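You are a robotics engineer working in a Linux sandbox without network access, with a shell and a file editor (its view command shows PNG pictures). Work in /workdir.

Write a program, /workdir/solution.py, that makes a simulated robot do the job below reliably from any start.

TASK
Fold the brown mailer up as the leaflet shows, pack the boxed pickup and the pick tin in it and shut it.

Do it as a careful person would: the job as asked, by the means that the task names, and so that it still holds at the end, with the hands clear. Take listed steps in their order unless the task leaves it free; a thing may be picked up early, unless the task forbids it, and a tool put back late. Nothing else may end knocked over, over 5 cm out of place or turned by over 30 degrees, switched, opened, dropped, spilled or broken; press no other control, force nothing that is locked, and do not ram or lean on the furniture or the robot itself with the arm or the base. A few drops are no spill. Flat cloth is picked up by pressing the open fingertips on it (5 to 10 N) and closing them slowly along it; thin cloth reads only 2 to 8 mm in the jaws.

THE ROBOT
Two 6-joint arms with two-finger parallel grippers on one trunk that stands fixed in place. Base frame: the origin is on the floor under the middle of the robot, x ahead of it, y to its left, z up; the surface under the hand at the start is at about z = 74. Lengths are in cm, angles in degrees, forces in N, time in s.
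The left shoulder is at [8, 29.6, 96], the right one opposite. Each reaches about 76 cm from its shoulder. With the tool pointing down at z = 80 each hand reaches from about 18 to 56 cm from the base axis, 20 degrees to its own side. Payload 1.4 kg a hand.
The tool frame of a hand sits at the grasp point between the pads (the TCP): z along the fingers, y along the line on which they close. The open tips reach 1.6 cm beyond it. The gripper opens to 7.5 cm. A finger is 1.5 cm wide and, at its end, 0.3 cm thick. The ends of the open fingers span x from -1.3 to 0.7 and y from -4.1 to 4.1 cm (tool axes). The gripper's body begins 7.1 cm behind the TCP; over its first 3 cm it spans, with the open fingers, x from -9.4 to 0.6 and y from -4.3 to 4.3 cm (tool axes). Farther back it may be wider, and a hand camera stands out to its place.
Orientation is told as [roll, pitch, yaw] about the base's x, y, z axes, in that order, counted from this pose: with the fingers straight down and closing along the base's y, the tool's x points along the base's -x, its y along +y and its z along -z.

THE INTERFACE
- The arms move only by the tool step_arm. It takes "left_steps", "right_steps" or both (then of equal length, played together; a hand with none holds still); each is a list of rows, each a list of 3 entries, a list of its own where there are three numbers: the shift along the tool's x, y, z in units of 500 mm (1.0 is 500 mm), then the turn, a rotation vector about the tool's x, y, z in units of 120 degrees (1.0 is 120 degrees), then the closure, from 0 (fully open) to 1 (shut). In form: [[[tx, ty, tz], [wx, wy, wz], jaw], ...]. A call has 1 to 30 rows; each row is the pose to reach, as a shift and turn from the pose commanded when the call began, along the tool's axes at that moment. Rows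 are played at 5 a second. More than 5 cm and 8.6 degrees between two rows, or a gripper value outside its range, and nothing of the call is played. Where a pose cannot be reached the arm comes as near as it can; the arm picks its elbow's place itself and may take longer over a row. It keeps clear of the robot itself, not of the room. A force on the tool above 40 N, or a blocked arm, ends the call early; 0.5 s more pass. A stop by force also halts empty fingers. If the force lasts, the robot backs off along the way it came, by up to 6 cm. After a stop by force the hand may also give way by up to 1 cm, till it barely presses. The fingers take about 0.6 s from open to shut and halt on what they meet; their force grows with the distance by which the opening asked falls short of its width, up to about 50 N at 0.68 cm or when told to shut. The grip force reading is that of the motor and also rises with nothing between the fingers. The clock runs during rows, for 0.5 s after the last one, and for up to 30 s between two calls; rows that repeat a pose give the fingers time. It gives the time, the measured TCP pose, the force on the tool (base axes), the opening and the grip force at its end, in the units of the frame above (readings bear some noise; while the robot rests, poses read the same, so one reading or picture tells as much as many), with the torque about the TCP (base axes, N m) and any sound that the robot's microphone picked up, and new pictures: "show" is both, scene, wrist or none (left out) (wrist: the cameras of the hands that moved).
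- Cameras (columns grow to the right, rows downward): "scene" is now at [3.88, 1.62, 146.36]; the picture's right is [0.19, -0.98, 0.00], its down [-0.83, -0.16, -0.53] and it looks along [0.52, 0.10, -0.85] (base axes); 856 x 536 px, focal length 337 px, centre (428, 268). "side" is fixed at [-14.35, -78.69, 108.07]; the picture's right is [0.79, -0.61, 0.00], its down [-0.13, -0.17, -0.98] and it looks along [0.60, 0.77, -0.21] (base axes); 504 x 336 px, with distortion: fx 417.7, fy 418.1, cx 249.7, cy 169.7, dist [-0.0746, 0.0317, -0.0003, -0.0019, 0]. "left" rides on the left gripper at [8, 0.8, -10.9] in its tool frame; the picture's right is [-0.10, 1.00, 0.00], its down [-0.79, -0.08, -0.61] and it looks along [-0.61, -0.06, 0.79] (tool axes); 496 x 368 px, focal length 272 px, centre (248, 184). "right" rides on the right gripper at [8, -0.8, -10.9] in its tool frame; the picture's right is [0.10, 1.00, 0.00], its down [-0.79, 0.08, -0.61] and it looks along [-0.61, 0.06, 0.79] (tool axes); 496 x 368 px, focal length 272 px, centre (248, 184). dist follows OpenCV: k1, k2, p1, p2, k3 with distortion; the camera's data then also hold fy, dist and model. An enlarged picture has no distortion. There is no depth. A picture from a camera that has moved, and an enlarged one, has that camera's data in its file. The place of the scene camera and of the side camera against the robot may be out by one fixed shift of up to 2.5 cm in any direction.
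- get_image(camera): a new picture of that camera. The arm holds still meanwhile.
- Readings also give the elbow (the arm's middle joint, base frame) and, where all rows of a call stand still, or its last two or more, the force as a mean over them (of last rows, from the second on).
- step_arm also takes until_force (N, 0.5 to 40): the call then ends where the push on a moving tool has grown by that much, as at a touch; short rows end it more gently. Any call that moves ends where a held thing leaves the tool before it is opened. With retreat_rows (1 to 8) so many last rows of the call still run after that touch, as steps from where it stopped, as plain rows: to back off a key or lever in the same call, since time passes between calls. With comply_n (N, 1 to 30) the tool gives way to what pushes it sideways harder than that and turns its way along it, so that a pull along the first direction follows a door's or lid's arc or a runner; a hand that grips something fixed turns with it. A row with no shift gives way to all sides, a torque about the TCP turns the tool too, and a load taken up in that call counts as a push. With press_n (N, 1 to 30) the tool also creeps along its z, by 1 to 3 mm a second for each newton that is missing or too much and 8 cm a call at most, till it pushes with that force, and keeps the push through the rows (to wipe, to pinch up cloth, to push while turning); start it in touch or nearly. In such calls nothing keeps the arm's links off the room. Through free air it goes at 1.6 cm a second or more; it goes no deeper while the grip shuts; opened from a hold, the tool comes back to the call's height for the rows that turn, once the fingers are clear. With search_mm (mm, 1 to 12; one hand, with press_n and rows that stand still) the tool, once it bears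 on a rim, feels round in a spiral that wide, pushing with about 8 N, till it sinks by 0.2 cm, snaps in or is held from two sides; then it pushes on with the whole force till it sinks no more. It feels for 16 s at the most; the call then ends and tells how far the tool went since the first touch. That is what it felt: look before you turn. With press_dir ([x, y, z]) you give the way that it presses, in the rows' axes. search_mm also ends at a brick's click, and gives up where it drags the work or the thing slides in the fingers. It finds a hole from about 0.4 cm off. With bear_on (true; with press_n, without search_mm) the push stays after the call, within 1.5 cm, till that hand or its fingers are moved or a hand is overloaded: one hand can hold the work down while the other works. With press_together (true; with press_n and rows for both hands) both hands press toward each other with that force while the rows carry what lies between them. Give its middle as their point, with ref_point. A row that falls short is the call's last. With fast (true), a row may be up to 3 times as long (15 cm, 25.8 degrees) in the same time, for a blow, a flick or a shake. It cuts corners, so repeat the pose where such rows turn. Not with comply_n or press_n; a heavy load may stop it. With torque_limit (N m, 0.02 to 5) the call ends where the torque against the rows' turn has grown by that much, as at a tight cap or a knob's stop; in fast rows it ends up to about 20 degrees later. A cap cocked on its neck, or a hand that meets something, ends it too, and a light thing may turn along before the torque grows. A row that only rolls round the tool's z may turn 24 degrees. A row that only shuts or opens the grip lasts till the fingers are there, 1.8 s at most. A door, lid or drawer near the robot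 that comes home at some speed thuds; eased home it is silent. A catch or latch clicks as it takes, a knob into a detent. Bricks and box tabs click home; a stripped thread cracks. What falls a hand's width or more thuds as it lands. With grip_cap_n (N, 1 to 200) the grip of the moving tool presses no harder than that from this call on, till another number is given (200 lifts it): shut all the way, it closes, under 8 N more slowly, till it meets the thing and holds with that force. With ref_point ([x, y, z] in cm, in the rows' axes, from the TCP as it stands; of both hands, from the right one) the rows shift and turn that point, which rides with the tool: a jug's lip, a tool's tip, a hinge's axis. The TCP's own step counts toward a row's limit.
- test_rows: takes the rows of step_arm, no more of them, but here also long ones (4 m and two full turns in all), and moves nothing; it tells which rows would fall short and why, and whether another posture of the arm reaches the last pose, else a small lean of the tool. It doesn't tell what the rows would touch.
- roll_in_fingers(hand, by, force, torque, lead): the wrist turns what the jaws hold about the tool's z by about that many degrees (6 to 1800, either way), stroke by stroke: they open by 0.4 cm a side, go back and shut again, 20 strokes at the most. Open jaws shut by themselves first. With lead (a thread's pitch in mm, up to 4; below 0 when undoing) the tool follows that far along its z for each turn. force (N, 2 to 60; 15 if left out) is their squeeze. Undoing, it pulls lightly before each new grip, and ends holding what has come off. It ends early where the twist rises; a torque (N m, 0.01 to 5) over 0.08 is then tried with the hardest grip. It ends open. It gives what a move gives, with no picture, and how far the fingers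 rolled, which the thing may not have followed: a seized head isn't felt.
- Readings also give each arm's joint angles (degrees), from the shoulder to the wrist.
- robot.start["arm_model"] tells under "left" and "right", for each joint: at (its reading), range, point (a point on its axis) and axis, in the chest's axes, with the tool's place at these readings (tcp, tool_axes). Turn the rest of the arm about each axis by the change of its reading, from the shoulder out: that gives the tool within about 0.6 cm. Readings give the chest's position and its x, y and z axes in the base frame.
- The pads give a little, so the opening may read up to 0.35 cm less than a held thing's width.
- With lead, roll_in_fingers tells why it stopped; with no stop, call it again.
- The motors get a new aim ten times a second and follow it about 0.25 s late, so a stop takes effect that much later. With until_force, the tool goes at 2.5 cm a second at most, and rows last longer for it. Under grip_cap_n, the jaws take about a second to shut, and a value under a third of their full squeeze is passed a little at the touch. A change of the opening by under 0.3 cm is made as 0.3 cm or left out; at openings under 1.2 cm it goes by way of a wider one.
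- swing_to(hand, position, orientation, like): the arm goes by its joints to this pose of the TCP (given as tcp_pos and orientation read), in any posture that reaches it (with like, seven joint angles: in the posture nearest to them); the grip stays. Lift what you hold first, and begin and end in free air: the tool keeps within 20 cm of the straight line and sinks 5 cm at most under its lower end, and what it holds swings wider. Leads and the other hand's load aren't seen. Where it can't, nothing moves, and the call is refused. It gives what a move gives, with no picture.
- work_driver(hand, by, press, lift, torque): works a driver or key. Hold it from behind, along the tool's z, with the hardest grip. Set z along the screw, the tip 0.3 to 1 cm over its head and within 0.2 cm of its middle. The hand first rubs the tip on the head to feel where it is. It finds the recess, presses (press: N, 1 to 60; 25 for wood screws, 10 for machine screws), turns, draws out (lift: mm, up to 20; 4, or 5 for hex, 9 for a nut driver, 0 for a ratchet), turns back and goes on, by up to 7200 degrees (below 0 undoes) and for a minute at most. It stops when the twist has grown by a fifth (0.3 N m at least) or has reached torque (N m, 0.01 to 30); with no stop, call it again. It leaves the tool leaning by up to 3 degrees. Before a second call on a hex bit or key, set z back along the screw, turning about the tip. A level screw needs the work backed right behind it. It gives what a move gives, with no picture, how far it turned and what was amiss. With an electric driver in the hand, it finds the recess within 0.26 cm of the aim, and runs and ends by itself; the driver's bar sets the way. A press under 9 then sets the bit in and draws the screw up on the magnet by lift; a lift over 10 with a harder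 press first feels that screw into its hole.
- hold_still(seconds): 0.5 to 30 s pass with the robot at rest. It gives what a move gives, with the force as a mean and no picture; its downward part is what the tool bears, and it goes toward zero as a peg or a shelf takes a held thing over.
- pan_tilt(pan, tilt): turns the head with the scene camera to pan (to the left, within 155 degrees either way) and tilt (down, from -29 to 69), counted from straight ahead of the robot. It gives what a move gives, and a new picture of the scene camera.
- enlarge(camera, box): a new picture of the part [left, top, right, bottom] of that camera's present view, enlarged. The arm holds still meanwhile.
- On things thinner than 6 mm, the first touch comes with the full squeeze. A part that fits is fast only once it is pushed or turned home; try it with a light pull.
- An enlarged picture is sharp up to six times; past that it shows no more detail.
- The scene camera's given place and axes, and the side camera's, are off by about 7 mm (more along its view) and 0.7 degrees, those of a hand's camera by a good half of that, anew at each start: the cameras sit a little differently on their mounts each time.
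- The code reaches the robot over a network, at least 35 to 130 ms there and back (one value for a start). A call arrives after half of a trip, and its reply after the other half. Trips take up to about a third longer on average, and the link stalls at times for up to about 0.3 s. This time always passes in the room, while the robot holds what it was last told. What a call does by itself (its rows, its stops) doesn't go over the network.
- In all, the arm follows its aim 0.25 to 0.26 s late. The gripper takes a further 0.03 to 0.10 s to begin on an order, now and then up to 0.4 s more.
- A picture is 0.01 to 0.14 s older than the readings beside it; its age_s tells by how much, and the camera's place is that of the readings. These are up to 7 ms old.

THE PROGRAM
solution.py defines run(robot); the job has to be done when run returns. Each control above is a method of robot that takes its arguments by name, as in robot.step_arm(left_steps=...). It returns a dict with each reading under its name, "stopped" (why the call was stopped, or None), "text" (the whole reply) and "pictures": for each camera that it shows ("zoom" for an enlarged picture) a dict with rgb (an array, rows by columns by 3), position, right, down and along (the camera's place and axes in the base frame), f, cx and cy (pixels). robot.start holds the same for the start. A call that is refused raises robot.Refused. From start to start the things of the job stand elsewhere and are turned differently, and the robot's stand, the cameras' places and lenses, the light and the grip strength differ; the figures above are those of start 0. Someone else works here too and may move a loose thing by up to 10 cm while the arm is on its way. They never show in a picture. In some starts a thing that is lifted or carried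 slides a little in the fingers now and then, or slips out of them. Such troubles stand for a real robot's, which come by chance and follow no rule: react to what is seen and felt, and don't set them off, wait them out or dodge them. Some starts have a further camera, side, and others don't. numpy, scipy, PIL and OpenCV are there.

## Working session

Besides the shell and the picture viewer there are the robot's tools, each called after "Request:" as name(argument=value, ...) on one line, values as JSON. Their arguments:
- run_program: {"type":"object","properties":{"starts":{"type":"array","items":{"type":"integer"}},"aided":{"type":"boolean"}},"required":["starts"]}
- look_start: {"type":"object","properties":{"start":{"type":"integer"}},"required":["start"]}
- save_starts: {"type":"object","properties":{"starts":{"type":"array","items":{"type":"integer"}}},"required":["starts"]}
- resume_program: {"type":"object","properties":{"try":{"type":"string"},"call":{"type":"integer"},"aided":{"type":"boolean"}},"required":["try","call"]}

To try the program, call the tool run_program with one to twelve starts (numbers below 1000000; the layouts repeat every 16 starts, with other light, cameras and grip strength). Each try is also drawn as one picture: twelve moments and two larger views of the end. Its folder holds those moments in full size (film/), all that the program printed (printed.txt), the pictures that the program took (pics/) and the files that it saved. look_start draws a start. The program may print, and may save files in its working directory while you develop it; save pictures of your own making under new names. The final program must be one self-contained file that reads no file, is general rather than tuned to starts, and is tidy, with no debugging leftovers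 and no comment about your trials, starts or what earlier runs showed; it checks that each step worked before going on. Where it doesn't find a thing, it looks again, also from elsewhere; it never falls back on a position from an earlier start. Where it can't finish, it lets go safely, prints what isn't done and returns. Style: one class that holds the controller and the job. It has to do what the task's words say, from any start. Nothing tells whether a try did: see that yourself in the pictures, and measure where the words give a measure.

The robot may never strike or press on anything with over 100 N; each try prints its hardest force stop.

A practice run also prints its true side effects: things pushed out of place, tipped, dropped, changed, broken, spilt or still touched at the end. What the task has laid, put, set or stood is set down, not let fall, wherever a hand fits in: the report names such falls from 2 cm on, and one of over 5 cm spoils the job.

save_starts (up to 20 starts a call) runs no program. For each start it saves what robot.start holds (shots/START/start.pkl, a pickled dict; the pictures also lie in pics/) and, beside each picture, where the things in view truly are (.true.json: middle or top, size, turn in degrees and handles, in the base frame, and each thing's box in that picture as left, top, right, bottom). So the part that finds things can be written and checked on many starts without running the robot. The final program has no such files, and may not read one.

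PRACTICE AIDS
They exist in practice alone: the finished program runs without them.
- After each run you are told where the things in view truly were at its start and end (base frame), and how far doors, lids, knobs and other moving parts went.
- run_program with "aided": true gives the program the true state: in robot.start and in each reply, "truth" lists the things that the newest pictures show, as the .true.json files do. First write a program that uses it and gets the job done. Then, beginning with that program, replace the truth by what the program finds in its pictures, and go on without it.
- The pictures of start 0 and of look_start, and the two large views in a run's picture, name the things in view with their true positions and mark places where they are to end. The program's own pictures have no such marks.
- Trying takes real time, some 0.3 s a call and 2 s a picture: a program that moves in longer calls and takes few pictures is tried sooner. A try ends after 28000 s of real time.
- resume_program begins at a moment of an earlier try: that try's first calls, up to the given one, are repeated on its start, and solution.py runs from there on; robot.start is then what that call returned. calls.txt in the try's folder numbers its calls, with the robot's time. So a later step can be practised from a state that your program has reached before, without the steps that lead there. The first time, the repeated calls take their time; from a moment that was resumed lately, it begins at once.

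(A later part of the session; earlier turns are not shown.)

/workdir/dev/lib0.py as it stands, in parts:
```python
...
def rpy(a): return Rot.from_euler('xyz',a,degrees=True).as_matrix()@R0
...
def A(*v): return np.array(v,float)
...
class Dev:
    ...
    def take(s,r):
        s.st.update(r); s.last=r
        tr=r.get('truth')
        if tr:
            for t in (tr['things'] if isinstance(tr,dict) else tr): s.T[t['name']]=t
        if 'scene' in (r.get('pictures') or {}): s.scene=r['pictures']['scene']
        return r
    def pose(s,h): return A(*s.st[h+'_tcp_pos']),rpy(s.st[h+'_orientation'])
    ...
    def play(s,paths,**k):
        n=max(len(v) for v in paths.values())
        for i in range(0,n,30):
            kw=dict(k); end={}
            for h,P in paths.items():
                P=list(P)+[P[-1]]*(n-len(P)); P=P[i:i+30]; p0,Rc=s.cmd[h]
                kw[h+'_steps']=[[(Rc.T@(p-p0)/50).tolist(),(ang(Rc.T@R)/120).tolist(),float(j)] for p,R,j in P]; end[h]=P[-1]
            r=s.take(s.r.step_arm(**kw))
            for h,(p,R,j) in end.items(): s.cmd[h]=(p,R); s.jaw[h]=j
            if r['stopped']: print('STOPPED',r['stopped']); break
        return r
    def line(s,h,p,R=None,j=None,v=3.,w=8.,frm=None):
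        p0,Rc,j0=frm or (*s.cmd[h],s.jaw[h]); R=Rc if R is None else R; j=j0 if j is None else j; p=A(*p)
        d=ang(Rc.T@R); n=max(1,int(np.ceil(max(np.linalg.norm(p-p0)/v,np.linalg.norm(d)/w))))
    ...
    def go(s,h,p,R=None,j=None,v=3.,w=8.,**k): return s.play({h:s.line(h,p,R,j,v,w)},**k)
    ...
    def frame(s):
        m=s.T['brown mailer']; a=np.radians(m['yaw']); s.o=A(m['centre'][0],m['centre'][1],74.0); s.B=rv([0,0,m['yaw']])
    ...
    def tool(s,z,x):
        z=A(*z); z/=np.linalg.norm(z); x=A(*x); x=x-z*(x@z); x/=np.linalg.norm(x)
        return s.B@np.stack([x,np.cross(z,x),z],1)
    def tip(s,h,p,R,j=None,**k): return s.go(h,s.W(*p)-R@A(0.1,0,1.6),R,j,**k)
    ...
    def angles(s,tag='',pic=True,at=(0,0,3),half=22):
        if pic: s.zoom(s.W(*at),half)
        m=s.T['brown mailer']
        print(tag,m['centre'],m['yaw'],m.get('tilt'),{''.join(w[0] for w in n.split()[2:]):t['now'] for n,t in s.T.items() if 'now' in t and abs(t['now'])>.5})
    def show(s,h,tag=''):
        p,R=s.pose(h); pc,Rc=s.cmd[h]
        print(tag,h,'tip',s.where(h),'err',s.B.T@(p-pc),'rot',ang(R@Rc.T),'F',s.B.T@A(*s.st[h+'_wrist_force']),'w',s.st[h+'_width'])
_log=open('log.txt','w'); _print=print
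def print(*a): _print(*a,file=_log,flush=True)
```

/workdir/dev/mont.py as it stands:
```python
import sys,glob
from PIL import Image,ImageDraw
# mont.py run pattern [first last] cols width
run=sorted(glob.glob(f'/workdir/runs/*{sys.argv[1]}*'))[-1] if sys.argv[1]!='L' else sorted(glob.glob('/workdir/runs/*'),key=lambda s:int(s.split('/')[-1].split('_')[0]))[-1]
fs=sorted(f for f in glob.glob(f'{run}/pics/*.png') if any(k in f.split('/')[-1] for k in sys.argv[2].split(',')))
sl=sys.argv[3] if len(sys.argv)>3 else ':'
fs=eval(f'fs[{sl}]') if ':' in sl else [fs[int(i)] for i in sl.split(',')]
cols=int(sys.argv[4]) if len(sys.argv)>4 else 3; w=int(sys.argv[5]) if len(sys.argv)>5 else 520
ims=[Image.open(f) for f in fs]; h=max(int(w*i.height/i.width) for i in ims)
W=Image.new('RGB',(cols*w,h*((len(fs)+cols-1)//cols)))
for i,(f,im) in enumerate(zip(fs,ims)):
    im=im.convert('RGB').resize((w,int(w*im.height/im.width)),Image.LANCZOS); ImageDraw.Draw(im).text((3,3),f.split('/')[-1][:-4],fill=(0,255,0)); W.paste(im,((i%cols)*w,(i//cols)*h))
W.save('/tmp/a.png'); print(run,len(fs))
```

```bash
cd /workdir; dev/l; python3 dev/mont.py L zoom 1::2 4 440
```

```text
== runs/008_start14
 left tip [-3.98 -0.16  0.34] err [-0.02 -0.15  1.22] rot [-0.94  1.2   0.51] F [-6.66 -2.53 17.7 ] w 0.0
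 right tip [24.65 -0.05 -0.05] err [-0.05 -0.04  0.3 ] rot [0.27 0.23 0.4 ] F [-0.3   1.79  6.9 ] w 0.0
 right tip [23.73 -0.22  0.88] err [ 0.96 -0.22 -0.12] rot [-2.23  0.93  1.21] F [ 3.42  2.23 -1.8 ] w 0.0
(22.7, 1) [41.6, 1.6, 74.1] -106.0 0 {'rwt': 1.4, 'riw': 1.3, 'row': 1.9}
 right tip [23.36 -0.17  2.86] err [ 0.98 -0.16 -0.13] rot [-2.75  1.3   0.21] F [ 1.    2.68 -1.4 ] w 0.0
(22.3, 3) [41.6, 1.6, 74.1] -106.0 0 {'rwt': 5.5, 'riw': 5.1, 'row': 6.6}
 right tip [22.47 -0.16  4.64] err [ 1.08 -0.16 -0.32] rot [-3.37  0.96  0.3 ] F [ 3.38 -0.18  2.7 ] w 0.0
(21.3, 5) [41.6, 1.6, 74.1] -106.0 0 {'rwt': 13.7, 'riw': 13.2, 'row': 7.1}
 right tip [20.3  -0.09  6.38] err [ 0.27 -0.09 -0.1 ] rot [-1.07  0.62 -0.2 ] F [ 0.79 -2.38  1.2 ] w 0.0
(20, 6.5) [41.6, 1.6, 74.1] -106.0 0 {'rwt': 37.8, 'riw': 17.6, 'row': 3.5}
 right tip [17.9   0.03  6.38] err [-0.09  0.04  0.36] rot [0.71 0.32 0.2 ] F [1.51 0.54 1.6 ] w 0.0
(18, 6) [41.6, 1.6, 74.1] -106.0 0 {'rwt': 51.6, 'riw': 11.6, 'row': 10.4}
 right tip [15.27 -0.03  4.24] err [ 0.26 -0.03 -0.23] rot [-1.22  0.46 -0.2 ] F [ 3.9  -0.55  1.4 ] w 0.0
(15, 4.5) [41.6, 1.6, 74.1] -106.0 0 {'rwt': 33.3, 'riw': 5.7, 'row': 34.0}
 right tip [13.24 -0.15  3.83] err [ 0.24 -0.14 -0.17] rot [-0.11  0.34  0.3 ] F [ 1.47 -1.14  1.7 ] w 0.0
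(13, 4) [41.6, 1.6, 74.1] -106.0 0 {'rwt': 26.7, 'riw': 5.5, 'row': 46.9}
 right tip [12.22 -0.18  3.78] err [ 0.22 -0.17 -0.21] rot [-0.3  0.4  0.3] F [ 2.57 -2.07  1.1 ] w 0.0
12 [41.6, 1.6, 74.1] -106.0 0 {'rwt': 26.6, 'riw': 5.5, 'row': 55.0}
rel [41.6, 1.6, 74.1] -106.0 0 {'rwt': 26.2, 'riw': 5.2, 'row': 23.3}
 right tip [10.71 -0.09  3.85] err [ 0.2  -0.08 -0.15] rot [-0.18  0.47  0.4 ] F [ 4.18 -1.51  2.9 ] w 0.0
10.5 [41.6, 1.6, 74.1] -106.0 0 {'rwt': 26.5, 'riw': 5.2, 'row': 71.9}
rel [41.6, 1.6, 74.1] -106.0 0 {'rwt': 26.2, 'riw': 5.2, 'row': 32.0}
 right tip [ 9.8  -0.17  3.76] err [ 0.29 -0.15 -0.23] rot [-0.28  0.49  0.3 ] F [ 3.3  -0.61  1.6 ] w 0.0
9.5 [41.6, 1.6, 74.1] -106.0 0 {'rwt': 26.6, 'riw': 5.1, 'row': 84.5}
rel [41.6, 1.6, 74.1] -106.0 0 {'rwt': 26.4, 'riw': 5.1, 'row': 38.6}
 right tip [ 8.22 -0.23  3.98] err [ 0.22 -0.21 -0.03] rot [0.2  0.36 0.6 ] F [ 2.86 -1.26  3.6 ] w 0.0
8 [41.6, 1.6, 74.1] -106.0 0 {'rwt': 26.3, 'riw': 5.1, 'row': 105.6}
rel [41.6, 1.6, 74.1] -106.0 0 {'rwt': 26.3, 'riw': 5.1, 'row': 50.0}
 right tip [ 6.84 -0.18  4.01] err [ 0.34 -0.17  0.01] rot [-0.01  0.32  0.5 ] F [ 1.95 -1.    3.1 ] w 0.0
6.5 [41.6, 1.6, 74.1] -106.0 0 {'rwt': 26.2, 'riw': 5.1, 'row': 121.9}
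rel [41.6, 1.5, 74.1] -106.0 0 {'rwt': 26.2, 'riw': 5.1, 'row': 59.9}
 right tip [ 5.74 -0.17  3.9 ] err [ 0.24 -0.16 -0.1 ] rot [-0.01  0.32  0.3 ] F [ 1.7  -0.86  1.7 ] w 0.0
5.5 [41.6, 1.5, 74.1] -106.0 0 {'rwt': 26.2, 'riw': 5.1, 'row': 133.3}
rel [41.5, 1.5, 74.1] -106.0 0 {'rwt': 26.2, 'riw': 5.1, 'row': 67.2}
later [41.5, 1.5, 74.1] -106.0 0 {'rwt': 26.2, 'riw': 5.1, 'row': 67.2}
later [41.5, 1.5, 74.1] -106.0 0 {'rwt': 26.2, 'riw': 5.1, 'row': 67.2}
/workdir/runs/008_start14 10
```

View /tmp/a.png

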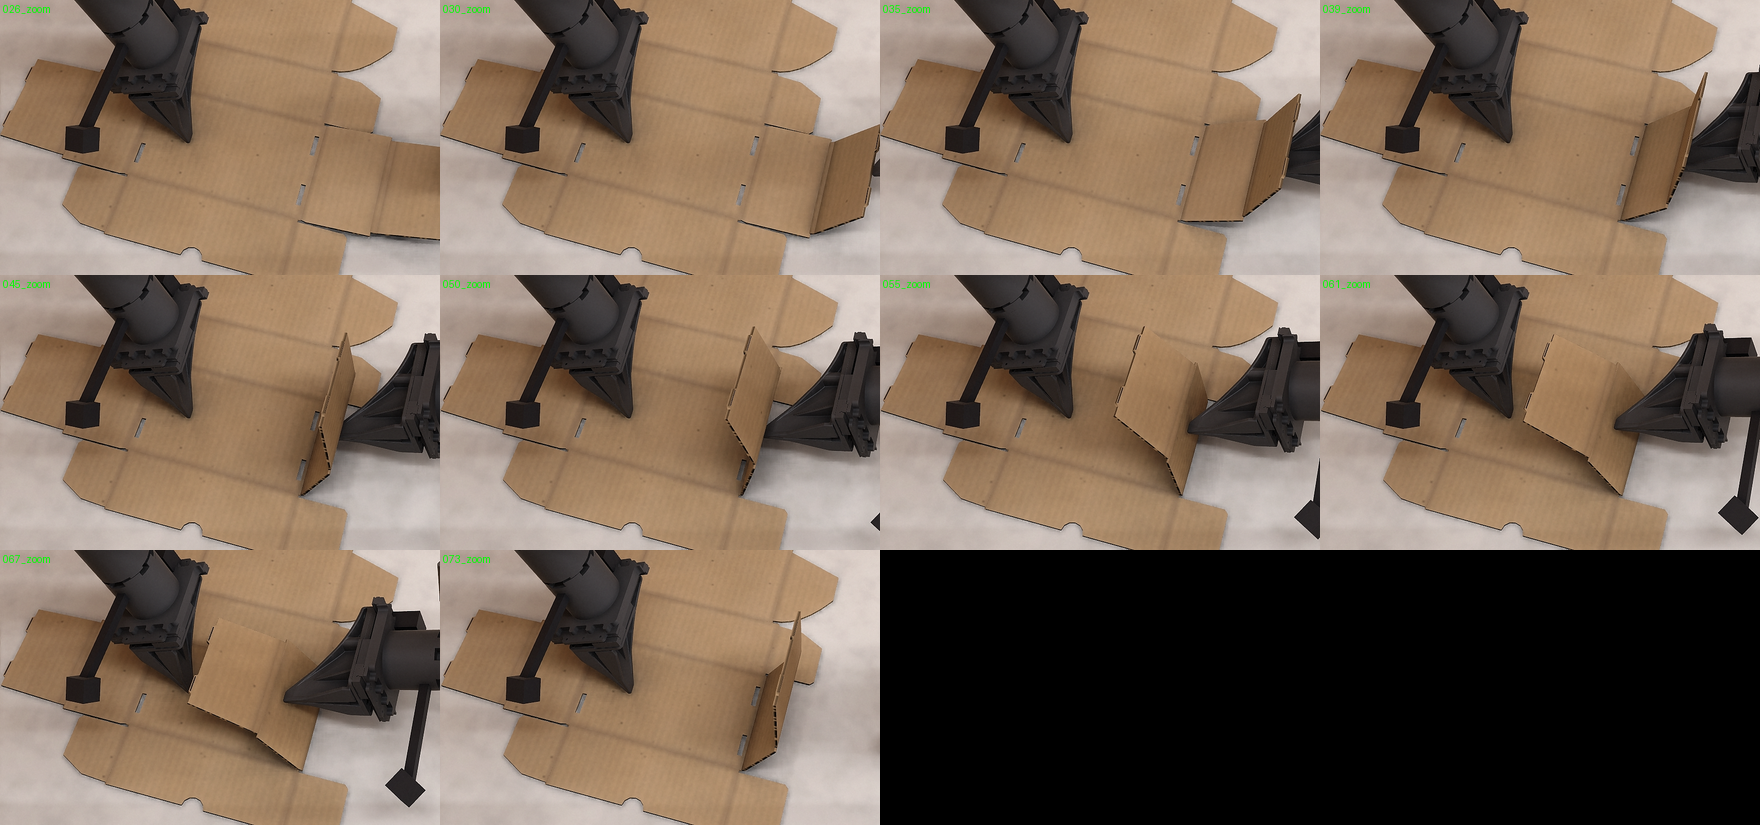

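```bash
cd /workdir
cat > dev/e3.py <<'E'
def run(robot):
    d=Dev(robot); d.frame()
    d.take(robot.pan_tilt(pan=0,tilt=62))
    RL=d.tool([.4,0,-1],[0,-1,0])
    d.go('right',[30,-25,95],rpy([0,0,0]),1)
    d.go('left',[30,25,95],rpy([0,0,0]),1)
    d.tip('left',[-12,0,10],RL,1); d.tip('left',[-12,0,2],RL)
    d.tip('left',[-12,0,-.9],RL,v=.5); d.show('left')
    T=lambda a:d.tool([-np.sin(np.radians(a)),0,-np.cos(np.radians(a))],[0,-1,0])
    RR=T(-5)
    d.tip('right',[24.7,0,6],RR,1); d.tip('right',[24.7,0,1.5],RR)
    for z in np.arange(1,-1,-.15):
        d.tip('right',[24.7,0,z],RR,v=.15)
        if d.st['right_wrist_force'][2]>3.5: break
    d.show('right'); z+=.05
    d.tip('right',[22.7,0,z],RR,v=.3)
    for x,z,a in ((22.7,1,-5),(22.3,3,10),(21.3,5,25),(20,6.5,45),(18,6,60),(15,4.5,65),(13,4,65)):
        d.tip('right',[x,0,z],T(a),v=.5,w=4)
    for x,z,a in ((9.5,4,65),(6,4,55),(5,2.5,40),(5,1.5,40),(5,.7,30),(5,0,30)):
        d.tip('right',[x,0,z],T(a),v=.5); d.show('right'); d.angles(x)
    d.tip('right',[6,0,4],T(60),v=1); d.tip('right',[16,0,4],T(65),v=1); d.angles('rel')
E
cat dev/lib0.py dev/e3.py > solution.py
```

```text
(no output)
```

Request:
run_program(starts=[14,13,24], aided=true)

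```text
start 14: the program ran to its end; ended at 47 s after 40 calls; force stops 1, the hardest at 46 N; side effects: spares box left side is still touched; picture: runs/009_start14/film.png
truly, at the start (base frame, cm): brown mailer middle [41.6, 1.7, 74.1], turned -106.0 degrees; boxed pickup middle [41.5, 41.3, 75.3], turned 51.0 degrees; brown mailer inside top [42.0, 1.6, 74.3], turned -106.0 degrees; pick tin middle [48.2, -34.8, 74.8], turned 138.0 degrees; brown mailer right wall top middle [37.0, -14.2, 74.1], turned to 0.0 degrees (shut 90.0, open 0.0); brown mailer right inner wall middle [36.0, -17.8, 74.1], turned to 0.0 degrees (shut 90.0, open 0.0); brown mailer right outer wall middle [38.1, -10.6, 74.1], turned to -0.0 degrees (shut 90.0, open 0.0); brown mailer left front ear middle [36.2, 15.2, 74.1], turned to -0.0 degrees (shut 90.0, open 0.0); brown mailer right front ear middle [29.8, -6.9, 74.1], turned to -0.0 degrees (shut 90.0, open 0.0); brown mailer right back ear middle [47.0, -11.9, 74.1], turned to 0.0 degrees (shut 90.0, open 0.0); brown mailer left wall top middle [46.2, 17.6, 74.1], turned to 0.0 degrees (shut 90.0, open 0.0); brown mailer left outer wall middle [45.2, 14.0, 74.1], turned to -0.0 degrees (shut 90.0, open 0.0); brown mailer left inner wall middle [47.2, 21.2, 74.1], turned to 0.0 degrees (shut 90.0, open 0.0); brown mailer front wall middle [32.9, 4.2, 74.1], turned to 0.0 degrees (shut 90.0, open 0.0); brown mailer right lid wing middle [55.9, -13.7, 74.1], turned to 0.0 degrees (shut 90.0, open 0.0); brown mailer back wall middle [50.4, -0.8, 74.1], turned to -0.0 degrees (shut 90.0, open 0.0)
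truly, at the end (base frame, cm): brown mailer middle [41.5, 2.2, 74.2], turned -107.0 degrees; boxed pickup middle [41.5, 41.3, 75.3], turned 51.0 degrees; brown mailer inside top [41.9, 2.0, 74.3], turned -107.0 degrees; pick tin middle [48.2, -34.8, 74.8], turned 138.0 degrees; brown mailer left outer wall middle [45.2, 14.4, 74.1], turned to -0.0 degrees (shut 90.0, open 0.0); brown mailer left wall top middle [46.4, 18.0, 74.2], turned to 0.1 degrees (shut 90.0, open 0.0); brown mailer right inner wall middle [37.0, -12.5, 82.9], turned to 4.7 degrees (shut 90.0, open 0.0); brown mailer right wall top middle [37.2, -11.6, 79.3], turned to 26.4 degrees (shut 90.0, open 0.0); brown mailer left inner wall middle [47.4, 21.6, 74.2], turned to -0.0 degrees (shut 90.0, open 0.0); brown mailer left back ear middle [53.4, 10.5, 74.2], turned to 1.4 degrees (shut 90.0, open 0.0); brown mailer left front ear middle [36.3, 15.8, 74.2], turned to 1.4 degrees (shut 90.0, open 0.0); brown mailer right outer wall middle [38.0, -9.1, 76.6], turned to 44.2 degrees (shut 90.0, open 0.0); brown mailer right front ear middle [29.5, -6.2, 74.2], turned to 0.0 degrees (shut 90.0, open 0.0); brown mailer right back ear middle [46.7, -11.5, 74.2], turned to 0.0 degrees (shut 90.0, open 0.0); brown mailer back wall middle [50.2, -0.5, 74.1], turned to -0.0 degrees (shut 90.0, open 0.0); brown mailer front wall middle [32.8, 4.8, 74.2], turned to 0.0 degrees (shut 90.0, open 0.0)
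truly, parts that move: brown mailer right wall top turns from 90 (shut) to 0 (open) degrees: 0 at the start, 0 to 51.6 on the way, 26.4 at the end; brown mailer right inner wall turns from 90 (shut) to 0 (open) degrees: 0 at the start, 0 to 17.3 on the way, 4.7 at the end; brown mailer right outer wall turns from 90 (shut) to 0 (open) degrees: -0 at the start, -0 to 88.1 on the way, 44.2 at the end; brown mailer left front ear turns from 90 (shut) to 0 (open) degrees: -0 at the start, -0 to 9.6 on the way, 1.4 at the end; brown mailer right front ear turns from 90 (shut) to 0 (open) degrees: -0 at the start, -0 to -0 on the way, 0 at the end; brown mailer right back ear turns from 90 (shut) to 0 (open) degrees: 0 at the start, 0 to 0 on the way, 0 at the end; brown mailer left wall top turns from 90 (shut) to 0 (open) degrees: 0 at the start, 0 to 0.1 on the way, 0.1 at the end; brown mailer left outer wall turns from 90 (shut) to 0 (open) degrees: -0 at the start, -0 to 10.3 on the way, -0 at the end

start 13: the program ran to its end; ended at 48 s after 41 calls; force stops 1, the hardest at 44 N; side effects: spares box left side is still touched; picture: runs/009_start13/film.png
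truly, at the start (base frame, cm): brown mailer middle [35.2, -3.3, 74.1], turned -79.0 degrees; boxed pickup middle [46.8, 24.4, 75.3], turned -12.0 degrees; brown mailer inside top [35.6, -3.2, 74.3], turned -79.0 degrees; pick tin middle [36.5, -35.6, 74.8], turned 139.0 degrees; brown mailer left outer wall middle [32.9, 9.3, 74.1], turned to -0.0 degrees (shut 90.0, open 0.0); brown mailer left wall top middle [32.2, 13.0, 74.1], turned to 0.0 degrees (shut 90.0, open 0.0); brown mailer left front ear middle [24.3, 6.4, 74.1], turned to -0.0 degrees (shut 90.0, open 0.0); brown mailer left inner wall middle [31.5, 16.6, 74.1], turned to 0.0 degrees (shut 90.0, open 0.0); brown mailer left back ear middle [41.9, 9.6, 74.1], turned to 0.0 degrees (shut 90.0, open 0.0); brown mailer front wall middle [26.3, -5.0, 74.1], turned to 0.0 degrees (shut 90.0, open 0.0); brown mailer back wall middle [44.2, -1.6, 74.1], turned to -0.0 degrees (shut 90.0, open 0.0); brown mailer right wall top middle [38.3, -19.6, 74.1], turned to 0.0 degrees (shut 90.0, open 0.0); brown mailer right inner wall middle [38.9, -23.3, 74.1], turned to 0.0 degrees (shut 90.0, open 0.0); brown mailer right front ear middle [28.5, -16.3, 74.1], turned to -0.0 degrees (shut 90.0, open 0.0); brown mailer right outer wall middle [37.6, -15.9, 74.1], turned to -0.0 degrees (shut 90.0, open 0.0); brown mailer left lid wing middle [51.0, 10.6, 74.1], turned to 0.0 degrees (shut 90.0, open 0.0)
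truly, at the end (base frame, cm): brown mailer middle [35.1, -3.6, 74.1], turned -80.0 degrees; boxed pickup middle [46.8, 24.4, 75.3], turned -12.0 degrees; brown mailer inside top [35.5, -3.5, 74.3], turned -80.0 degrees; pick tin middle [36.5, -35.6, 74.8], turned 139.0 degrees; brown mailer left outer wall middle [32.8, 9.0, 74.1], turned to -0.0 degrees (shut 90.0, open 0.0); brown mailer left wall top middle [32.1, 12.7, 74.2], turned to 0.1 degrees (shut 90.0, open 0.0); brown mailer right inner wall middle [37.4, -16.6, 84.0], turned to -2.5 degrees (shut 90.0, open 0.0); brown mailer right wall top middle [37.0, -14.2, 81.2], turned to -29.2 degrees (shut 90.0, open 0.0); brown mailer left inner wall middle [31.5, 16.4, 74.2], turned to -0.0 degrees (shut 90.0, open 0.0); brown mailer right outer wall middle [36.8, -13.4, 77.6], turned to 80.0 degrees (shut 90.0, open 0.0); brown mailer left front ear middle [24.2, 6.1, 74.2], turned to 1.3 degrees (shut 90.0, open 0.0); brown mailer left back ear middle [41.8, 9.3, 74.2], turned to 1.3 degrees (shut 90.0, open 0.0); brown mailer right front ear middle [28.3, -16.5, 74.2], turned to 0.0 degrees (shut 90.0, open 0.0); brown mailer right back ear middle [45.9, -13.4, 74.2], turned to 0.0 degrees (shut 90.0, open 0.0); brown mailer front wall middle [26.1, -5.2, 74.2], turned to 0.0 degrees (shut 90.0, open 0.0); brown mailer back wall middle [44.0, -2.0, 74.1], turned to -0.0 degrees (shut 90.0, open 0.0)
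truly, parts that move: brown mailer left outer wall turns from 90 (shut) to 0 (open) degrees: -0 at the start, -0 to 4.3 on the way, -0 at the end; brown mailer left wall top turns from 90 (shut) to 0 (open) degrees: 0 at the start, 0 to 0.1 on the way, 0.1 at the end; brown mailer left front ear turns from 90 (shut) to 0 (open) degrees: -0 at the start, -0 to 4.1 on the way, 1.3 at the end; brown mailer left inner wall turns from 90 (shut) to 0 (open) degrees: 0 at the start, 0 to 0 on the way, -0 at the end; brown mailer left back ear turns from 90 (shut) to 0 (open) degrees: 0 at the start, 0 to 4 on the way, 1.3 at the end; brown mailer front wall turns from 90 (shut) to 0 (open) degrees: 0 at the start, 0 to 0 on the way, 0 at the end; brown mailer back wall turns from 90 (shut) to 0 (open) degrees: -0 at the start, -0 to 0.3 on the way, -0 at the end; brown mailer right wall top turns from 90 (shut) to 0 (open) degrees: 0 at the start, -63.9 to 32.7 on the way, -29.2 at the end

start 24: the program ran to its end; ended at 48 s after 40 calls; force stops 1, the hardest at 45 N; side effects: spares box left side is still touched; picture: runs/009_start24/film.png
truly, at the start (base frame, cm): brown mailer middle [35.0, 3.7, 74.1], turned -77.0 degrees; boxed pickup middle [48.4, 48.5, 75.3], turned -43.0 degrees; brown mailer inside top [35.4, 3.7, 74.3], turned -77.0 degrees; pick tin middle [40.9, -35.8, 74.8], turned 62.0 degrees; brown mailer left inner wall middle [30.5, 23.5, 74.1], turned to 0.0 degrees (shut 90.0, open 0.0); brown mailer right inner wall middle [39.5, -16.2, 74.1], turned to 0.0 degrees (shut 90.0, open 0.0); brown mailer left wall top middle [31.4, 19.8, 74.1], turned to 0.0 degrees (shut 90.0, open 0.0); brown mailer right wall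 top middle [38.6, -12.5, 74.1], turned to 0.0 degrees (shut 90.0, open 0.0); brown mailer left outer wall middle [32.2, 16.2, 74.1], turned to -0.0 degrees (shut 90.0, open 0.0); brown mailer left back ear middle [41.2, 16.9, 74.1], turned to 0.0 degrees (shut 90.0, open 0.0)
truly, at the end (base frame, cm): brown mailer middle [34.8, 3.6, 74.1], turned -77.0 degrees; boxed pickup middle [48.4, 48.5, 75.3], turned -43.0 degrees; brown mailer inside top [35.2, 3.7, 74.3], turned -77.0 degrees; pick tin middle [40.9, -35.8, 74.8], turned 62.0 degrees; brown mailer left outer wall middle [31.9, 16.1, 74.1], turned to -0.0 degrees (shut 90.0, open 0.0); brown mailer left wall top middle [31.1, 19.8, 74.2], turned to 0.4 degrees (shut 90.0, open 0.0); brown mailer right wall top middle [38.6, -12.5, 74.2], turned to -0.0 degrees (shut 90.0, open 0.0); brown mailer right inner wall middle [39.5, -16.2, 74.2], turned to 0.2 degrees (shut 90.0, open 0.0); brown mailer right outer wall middle [37.7, -8.8, 74.2], turned to 0.0 degrees (shut 90.0, open 0.0); brown mailer left inner wall middle [30.2, 23.4, 74.2], turned to -0.0 degrees (shut 90.0, open 0.0); brown mailer left back ear middle [41.0, 16.9, 74.2], turned to 0.0 degrees (shut 90.0, open 0.0); brown mailer left front ear middle [23.5, 12.8, 74.2], turned to 0.0 degrees (shut 90.0, open 0.0); brown mailer right back ear middle [46.2, -5.6, 74.2], turned to 0.0 degrees (shut 90.0, open 0.0); brown mailer right front ear middle [28.7, -9.6, 74.2], turned to -0.0 degrees (shut 90.0, open 0.0); brown mailer back wall middle [43.7, 5.7, 74.1], turned to -0.0 degrees (shut 90.0, open 0.0); brown mailer front wall middle [26.0, 1.6, 74.2], turned to 0.0 degrees (shut 90.0, open 0.0)
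truly, parts that move: brown mailer left inner wall turns from 90 (shut) to 0 (open) degrees: 0 at the start, 0 to 0 on the way, -0 at the end; brown mailer right inner wall turns from 90 (shut) to 0 (open) degrees: 0 at the start, 0 to 4.4 on the way, 0.2 at the end; brown mailer left wall top turns from 90 (shut) to 0 (open) degrees: 0 at the start, 0 to 0.4 on the way, 0.4 at the end; brown mailer right wall top turns from 90 (shut) to 0 (open) degrees: 0 at the start, 0 to 4.8 on the way, -0 at the end; brown mailer left outer wall turns from 90 (shut) to 0 (open) degrees: -0 at the start, -0 to -0 on the way, -0 at the end; brown mailer left back ear turns from 90 (shut) to 0 (open) degrees: 0 at the start, 0 to 0 on the way, 0 at the end; brown mailer right front ear turns from 90 (shut) to 0 (open) degrees: -0 at the start, -0 to -0 on the way, -0 at the end; brown mailer right outer wall turns from 90 (shut) to 0 (open) degrees: -0 at the start, -0 to 5.7 on the way, 0 at the end
```

```bash
cd /workdir; dev/l 3; python3 dev/mont.py L zoom : 4 400
```

```text
== runs/009_start13
 left tip [-11.6   -0.27  -0.03] err [ 0.35 -0.24  0.84] rot [-2.04  1.03  0.32] F [-8.12  0.15 20.9 ] w 0.0
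 right tip [24.66 -0.03 -0.05] err [-0.05 -0.03  0.3 ] rot [-0.1  -0.02 -0.3 ] F [-1.04 -3.26  7.9 ] w 0.0
 right tip [ 9.55 -0.02  4.08] err [ 0.06 -0.03  0.07] rot [ 0.36  0.27 -0.4 ] F [3.75 2.02 0.6 ] w 0.0
9.5 [35.2, -3.9, 74.1] -79.0 0 {'lfe': 1.4, 'lbe': 1.4, 'rwt': -63.9, 'riw': -16.7, 'row': 102.4}
 right tip [ 6.26 -0.09  3.87] err [ 0.25 -0.09 -0.12] rot [-0.34 -0.37  0.1 ] F [ 3.73  2.43 -2.2 ] w 0.0
6 [35.2, -3.9, 74.1] -79.0 0 {'lfe': 1.4, 'lbe': 1.4, 'rwt': -29.3, 'riw': -2.5, 'row': 138.2}
 right tip [ 5.82 -0.41  3.31] err [ 0.82 -0.38  0.8 ] rot [-0.27  1.37 -0.1 ] F [16.95 -1.87 18.5 ] w 0.0
5 [35.2, -3.9, 74.1] -79.0 0 {'lfe': 1.4, 'lbe': 1.4, 'rwt': -29.3, 'riw': -2.5, 'row': 142.5}
STOPPED stopped in row 2 (right hand): the force on the tool passed its limit at 44 N (the readings are from after the stop); the commanded pose is now the measured one
 right tip [ 5.82 -0.48  3.58] err [ 0.85 -0.44  2.04] rot [ 1.16  2.46 -0.53] F [6.86 3.86 8.8 ] w 0.0
5 [35.1, -3.8, 74.1] -80.0 0 {'lfe': 1.3, 'lbe': 1.4, 'rwt': -29.3, 'riw': -2.5, 'row': 141.5}
 right tip [ 5.75 -0.62  3.35] err [ 0.82 -0.56  2.6 ] rot [ 2.46  3.12 -0.47] F [11.72  1.08 19.5 ] w 0.0
5 [35.1, -3.7, 74.1] -80.0 0 {'lfe': 1.3, 'lbe': 1.4, 'rwt': -29.3, 'riw': -2.5, 'row': 142.5}
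 right tip [ 5.64 -0.71  3.19] err [ 0.72 -0.64  3.13] rot [ 2.63  3.85 -0.69] F [14.78  2.12 28.3 ] w 0.03
5 [35.1, -3.6, 74.1] -80.0 0 {'lfe': 1.3, 'lbe': 1.3, 'rwt': -29.3, 'riw': -2.5, 'row': 142.8}
rel [35.1, -3.6, 74.2] -80.0 0 {'lfe': 1.3, 'lbe': 1.3, 'rwt': -29.2, 'riw': -2.5, 'row': 80.0}
== runs/009_start14
 left tip [-11.86  -0.07   0.26] err [ 0.1  -0.06  1.14] rot [-1.28  0.98  0.71] F [-2.75 -1.31 17.8 ] w 0.0
 right tip [24.73  0.02 -0.06] err [0.04 0.03 0.14] rot [ 0.11  0.38 -0.1 ] F [-1.17  2.27  7.6 ] w 0.0
 right tip [ 9.77 -0.13  3.72] err [ 0.26 -0.12 -0.27] rot [-0.59  0.48  0.2 ] F [ 2.76 -0.56  1.1 ] w 0.0
9.5 [41.6, 1.8, 75.8] -106.0 10 {'rwt': 25.7, 'riw': 4.7, 'row': 31.8, 'lfe': 9.6, 'low': 10.3, 'bw': 1.6, 'lbe': 9.4}
 right tip [ 7.85 -0.55  2.36] err [ 1.77 -0.53 -1.54] rot [-4.34  2.62 -0.44] F [19.85 -1.38  0.4 ] w 0.0
6 [41.6, 2.0, 75.8] -107.0 10 {'rwt': 31.0, 'riw': 4.7, 'row': 52.4, 'lfe': 9.6, 'low': 10.3, 'bw': 2.1, 'lbe': 9.5}
 right tip [ 8.34 -0.79  0.44] err [ 3.15 -0.77 -1.93] rot [-7.8   3.61 -0.2 ] F [18.45 -3.03  2.9 ] w 0.0
5 [41.4, 2.0, 74.9] -107.0 5 {'rwt': 30.3, 'riw': 4.7, 'row': 77.3, 'lfe': 4.2, 'low': 4.5, 'bw': 0.6, 'lbe': 4.2}
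 right tip [ 8.35 -0.95 -0.01] err [ 3.17 -0.91 -1.38] rot [-7.32  4.19 -0.06] F [24.34  0.01 17.  ] w 0.0
5 [41.4, 2.0, 74.7] -107.0 4 {'rwt': 29.8, 'riw': 4.7, 'row': 78.0, 'lfe': 3.4, 'low': 3.6, 'lbe': 3.3}
 right tip [ 8.37 -0.98 -0.03] err [ 3.19 -0.91 -0.65] rot [-6.34  4.06  0.74] F [22.21  0.54 18.8 ] w 0.0
5 [41.5, 2.2, 74.7] -107.0 4 {'rwt': 29.1, 'riw': 4.7, 'row': 87.8, 'lfe': 3.3, 'low': 3.5, 'lbe': 3.3}
STOPPED stopped in row 2 (right hand): the force on the tool passed its limit at 46 N (the readings are from after the stop); the commanded pose is now the measured one
 right tip [ 8.69 -0.92  0.01] err [ 3.49 -0.86  0.1 ] rot [-6.98  4.35  0.76] F [3.9  2.37 4.7 ] w 0.0
5 [41.5, 2.2, 74.7] -107.0 4 {'rwt': 29.0, 'riw': 4.7, 'row': 88.0, 'lfe': 3.3, 'low': 3.5, 'lbe': 3.3}
rel [41.5, 2.2, 74.2] -107.0 0 {'rwt': 26.4, 'riw': 4.7, 'row': 44.2, 'lfe': 1.4, 'lbe': 1.4}
== runs/009_start24
STOPPED stopped in row 6 (left hand): the force on the tool passed its limit at 45 N (the readings are from after the stop); the commanded pose is now the measured one
 left tip [-11.65  -0.37   0.95] err [ 0.29 -0.31  1.81] rot [-2.83  1.61 -0.05] F [0.35 3.31 4.9 ] w 0.0
 right tip [24.68 -0.18 -0.06] err [-0.02 -0.17  0.14] rot [0.17 0.14 0.2 ] F [0.08 0.8  6.3 ] w 0.0
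 right tip [ 9.78 -0.31  3.57] err [ 0.27 -0.3  -0.42] rot [-0.62  0.47  0.3 ] F [ 1.18  2.91 -2.  ] w 0.0
9.5 [34.8, 3.6, 74.2] -77.0 0 {}
 right tip [ 6.16 -0.47  3.87] err [ 0.16 -0.45 -0.15] rot [0.33 0.8  0.5 ] F [ 0.83  2.27 -1.9 ] w 0.0
6 [34.8, 3.6, 74.1] -77.0 0 {}
 right tip [ 5.09 -0.27  2.41] err [ 0.1  -0.25 -0.11] rot [0.54 0.33 0.6 ] F [ 0.16 -0.65 -1.5 ] w 0.0
5 [34.8, 3.6, 74.1] -77.0 0 {}
 right tip [ 5.07 -0.34  1.61] err [ 0.08 -0.32  0.09] rot [0.49 0.53 0.6 ] F [ 0.25 -0.26  0.7 ] w 0.0
5 [34.8, 3.6, 74.1] -77.0 0 {}
 right tip [ 5.02 -0.3   0.58] err [ 0.03 -0.29 -0.13] rot [0.27 0.17 0.6 ] F [-0.25  1.6  -1.2 ] w 0.0
5 [34.8, 3.6, 74.1] -77.0 0 {}
 right tip [ 4.97 -0.42  0.41] err [-0.02 -0.4   0.39] rot [0.57 0.65 0.5 ] F [ 3.43 -2.95  8.2 ] w 0.0
5 [34.8, 3.6, 74.1] -77.0 0 {}
rel [34.8, 3.6, 74.1] -77.0 0 {}
/workdir/runs/009_start14 7
```

View /tmp/a.png

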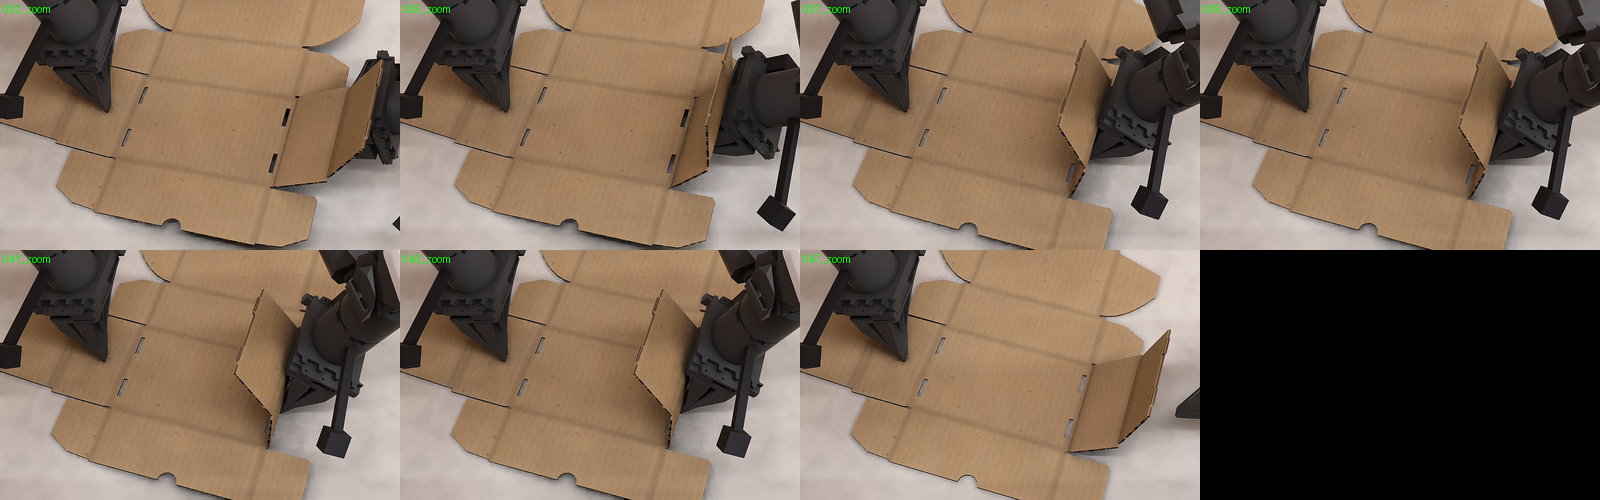

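```bash
cd /workdir
python3 - <<'E'
s=open('/workdir/dev/lib0.py').read()
s=s.replace("_log=open","""    def feel(s,h,xy,R,z0=1.6,f=3.5,step=.15):
        s.tip(h,[*xy,z0],R,v=.5); f0=s.st[h+'_wrist_force'][2]
        for z in np.arange(z0,-1.5,-step):
            s.tip(h,[*xy,z],R,v=step)
            if s.st[h+'_wrist_force'][2]-min(f0,1.5)>f: return z
        return z
_log=open""")
s=s.replace("""            if r['stopped']: print('STOPPED',r['stopped']); break""","""            if r['stopped']:
                print('STOPPED',r['stopped'])
                for h in paths: s.cmd[h]=s.pose(h)
                break""")
open('/workdir/dev/lib0.py','w').write(s)
E
cat > dev/e3.py <<'E'
def run(robot):
    d=Dev(robot); d.frame()
    d.take(robot.pan_tilt(pan=0,tilt=62))
    RL=d.tool([.7,0,-1],[0,-1,0])
    d.go('right',[30,-25,95],rpy([0,0,0]),1)
    d.go('left',[30,25,95],rpy([0,0,0]),1)
    d.tip('left',[-6,0,10],RL,1); d.tip('left',[-6,0,3],RL)
    z=d.feel('left',[-6,0],RL)
    d.tip('left',[-6,0,z-.8],RL,v=.5); d.show('left')
    T=lambda a:d.tool([-np.sin(np.radians(a)),0,-np.cos(np.radians(a))],[0,-1,0])
    RR=T(-5)
    d.tip('right',[24.7,0,6],RR,1); d.tip('right',[24.7,0,3],RR)
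    z=d.feel('right',[24.7,0],RR)+.05
    d.tip('right',[22.7,0,z],RR,v=.3)
    for x,z,a in ((22.7,1,-5),(22.3,3,10),(21.3,5,25),(20,6.5,45),(18,6,60),(15,4.5,65),(13,4,65),(9.5,4,65)):
        d.tip('right',[x,0,z],T(a),v=.5,w=4)
    for i in range(4):
        d.tip('right',[7,0,4],T(60),v=1);d.tip('right',[5.3,0,3.4],T(55),v=.5); d.show('right'); d.angles('in')
        if i==2: robot.hold_still(seconds=20)
        d.tip('right',[7,0,4],T(60),v=1); d.tip('right',[15,0,4],T(65),v=1); d.angles('rel')
    d.tip('right',[17,0,20],T(30),v=2); d.tip('right',[5,0,20],T(0),v=2);  d.tip('right',[5,0,5],T(0),v=2); d.angles('inside')
    for x,z in ((11,4),(12,2.5),(13,1)):
        d.tip('right',[x,0,z],T(-20),v=.5);d.show('right'); d.angles('back'); d.tip('right',[7,0,4],T(0),v=1); d.angles('rel')
    p0,Rc=d.cmd['right']
    r=robot.test_rows(right_steps=[[(Rc.T@(d.B@A(-k,0,0))/50).tolist(),[0,0,0],1] for k in range(1,16,2)])
    print({k:v for k,v in r.items()})
E
cat dev/lib0.py dev/e3.py > solution.py
```

```text
(no output)
```

Request:
run_program(starts=[14], aided=true)

```text
start 14: the program ran to its end; ended at 120 s after 85 calls; force stops 0; side effects: spares box is still touched; picture: runs/010_start14/film.png
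truly, at the start (base frame, cm): brown mailer middle [41.6, 1.7, 74.1], turned -106.0 degrees; boxed pickup middle [41.5, 41.3, 75.3], turned 51.0 degrees; brown mailer inside top [42.0, 1.6, 74.3], turned -106.0 degrees; pick tin middle [48.2, -34.8, 74.8], turned 138.0 degrees; brown mailer right wall top middle [37.0, -14.2, 74.1], turned to 0.0 degrees (shut 90.0, open 0.0); brown mailer right inner wall middle [36.0, -17.8, 74.1], turned to 0.0 degrees (shut 90.0, open 0.0); brown mailer right outer wall middle [38.1, -10.6, 74.1], turned to -0.0 degrees (shut 90.0, open 0.0); brown mailer left front ear middle [36.2, 15.2, 74.1], turned to -0.0 degrees (shut 90.0, open 0.0); brown mailer right front ear middle [29.8, -6.9, 74.1], turned to -0.0 degrees (shut 90.0, open 0.0); brown mailer right back ear middle [47.0, -11.9, 74.1], turned to 0.0 degrees (shut 90.0, open 0.0); brown mailer left wall top middle [46.2, 17.6, 74.1], turned to 0.0 degrees (shut 90.0, open 0.0); brown mailer left outer wall middle [45.2, 14.0, 74.1], turned to -0.0 degrees (shut 90.0, open 0.0); brown mailer left inner wall middle [47.2, 21.2, 74.1], turned to 0.0 degrees (shut 90.0, open 0.0); brown mailer front wall middle [32.9, 4.2, 74.1], turned to 0.0 degrees (shut 90.0, open 0.0); brown mailer right lid wing middle [55.9, -13.7, 74.1], turned to 0.0 degrees (shut 90.0, open 0.0); brown mailer back wall middle [50.4, -0.8, 74.1], turned to -0.0 degrees (shut 90.0, open 0.0)
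truly, at the end (base frame, cm): brown mailer middle [41.4, 1.1, 74.1], turned -106.0 degrees; boxed pickup middle [41.5, 41.3, 75.3], turned 51.0 degrees; brown mailer inside top [41.8, 1.0, 74.3], turned -106.0 degrees; pick tin middle [48.2, -34.8, 74.8], turned 138.0 degrees; brown mailer left outer wall middle [44.9, 13.4, 74.2], turned to 0.0 degrees (shut 90.0, open 0.0); brown mailer right outer wall middle [38.0, -10.8, 75.8], turned to 27.9 degrees (shut 90.0, open 0.0); brown mailer right wall top middle [37.1, -14.0, 77.6], turned to 12.7 degrees (shut 90.0, open 0.0); brown mailer left wall top middle [45.9, 17.1, 74.2], turned to -0.0 degrees (shut 90.0, open 0.0); brown mailer left back ear middle [53.2, 9.8, 74.2], turned to 0.0 degrees (shut 90.0, open 0.0); brown mailer left front ear middle [35.9, 14.6, 74.2], turned to 0.0 degrees (shut 90.0, open 0.0); brown mailer right back ear middle [46.9, -12.4, 74.2], turned to 0.0 degrees (shut 90.0, open 0.0); brown mailer right front ear middle [29.7, -7.5, 74.2], turned to 0.0 degrees (shut 90.0, open 0.0); brown mailer back wall middle [50.2, -1.3, 74.1], turned to -0.0 degrees (shut 90.0, open 0.0); brown mailer front wall middle [32.7, 3.6, 74.2], turned to 0.0 degrees (shut 90.0, open 0.0); brown mailer right inner wall middle [36.4, -16.6, 80.2], turned to 2.9 degrees (shut 90.0, open 0.0); brown mailer left inner wall middle [46.9, 20.7, 74.2], turned to -0.0 degrees (shut 90.0, open 0.0)
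truly, parts that move: brown mailer right wall top turns from 90 (shut) to 0 (open) degrees: 0 at the start, 0 to 31.4 on the way, 12.7 at the end; brown mailer right inner wall turns from 90 (shut) to 0 (open) degrees: 0 at the start, 0 to 14.5 on the way, 2.9 at the end; brown mailer right outer wall turns from 90 (shut) to 0 (open) degrees: -0 at the start, -0 to 141 on the way, 27.9 at the end; brown mailer left front ear turns from 90 (shut) to 0 (open) degrees: -0 at the start, -0 to -0 on the way, 0 at the end; brown mailer right front ear turns from 90 (shut) to 0 (open) degrees: -0 at the start, -0 to -0 on the way, 0 at the end; brown mailer right back ear turns from 90 (shut) to 0 (open) degrees: 0 at the start, 0 to 0 on the way, 0 at the end; brown mailer left wall top turns from 90 (shut) to 0 (open) degrees: 0 at the start, 0 to 0 on the way, -0 at the end; brown mailer left outer wall turns from 90 (shut) to 0 (open) degrees: -0 at the start, -0 to -0 on the way, 0 at the end
```

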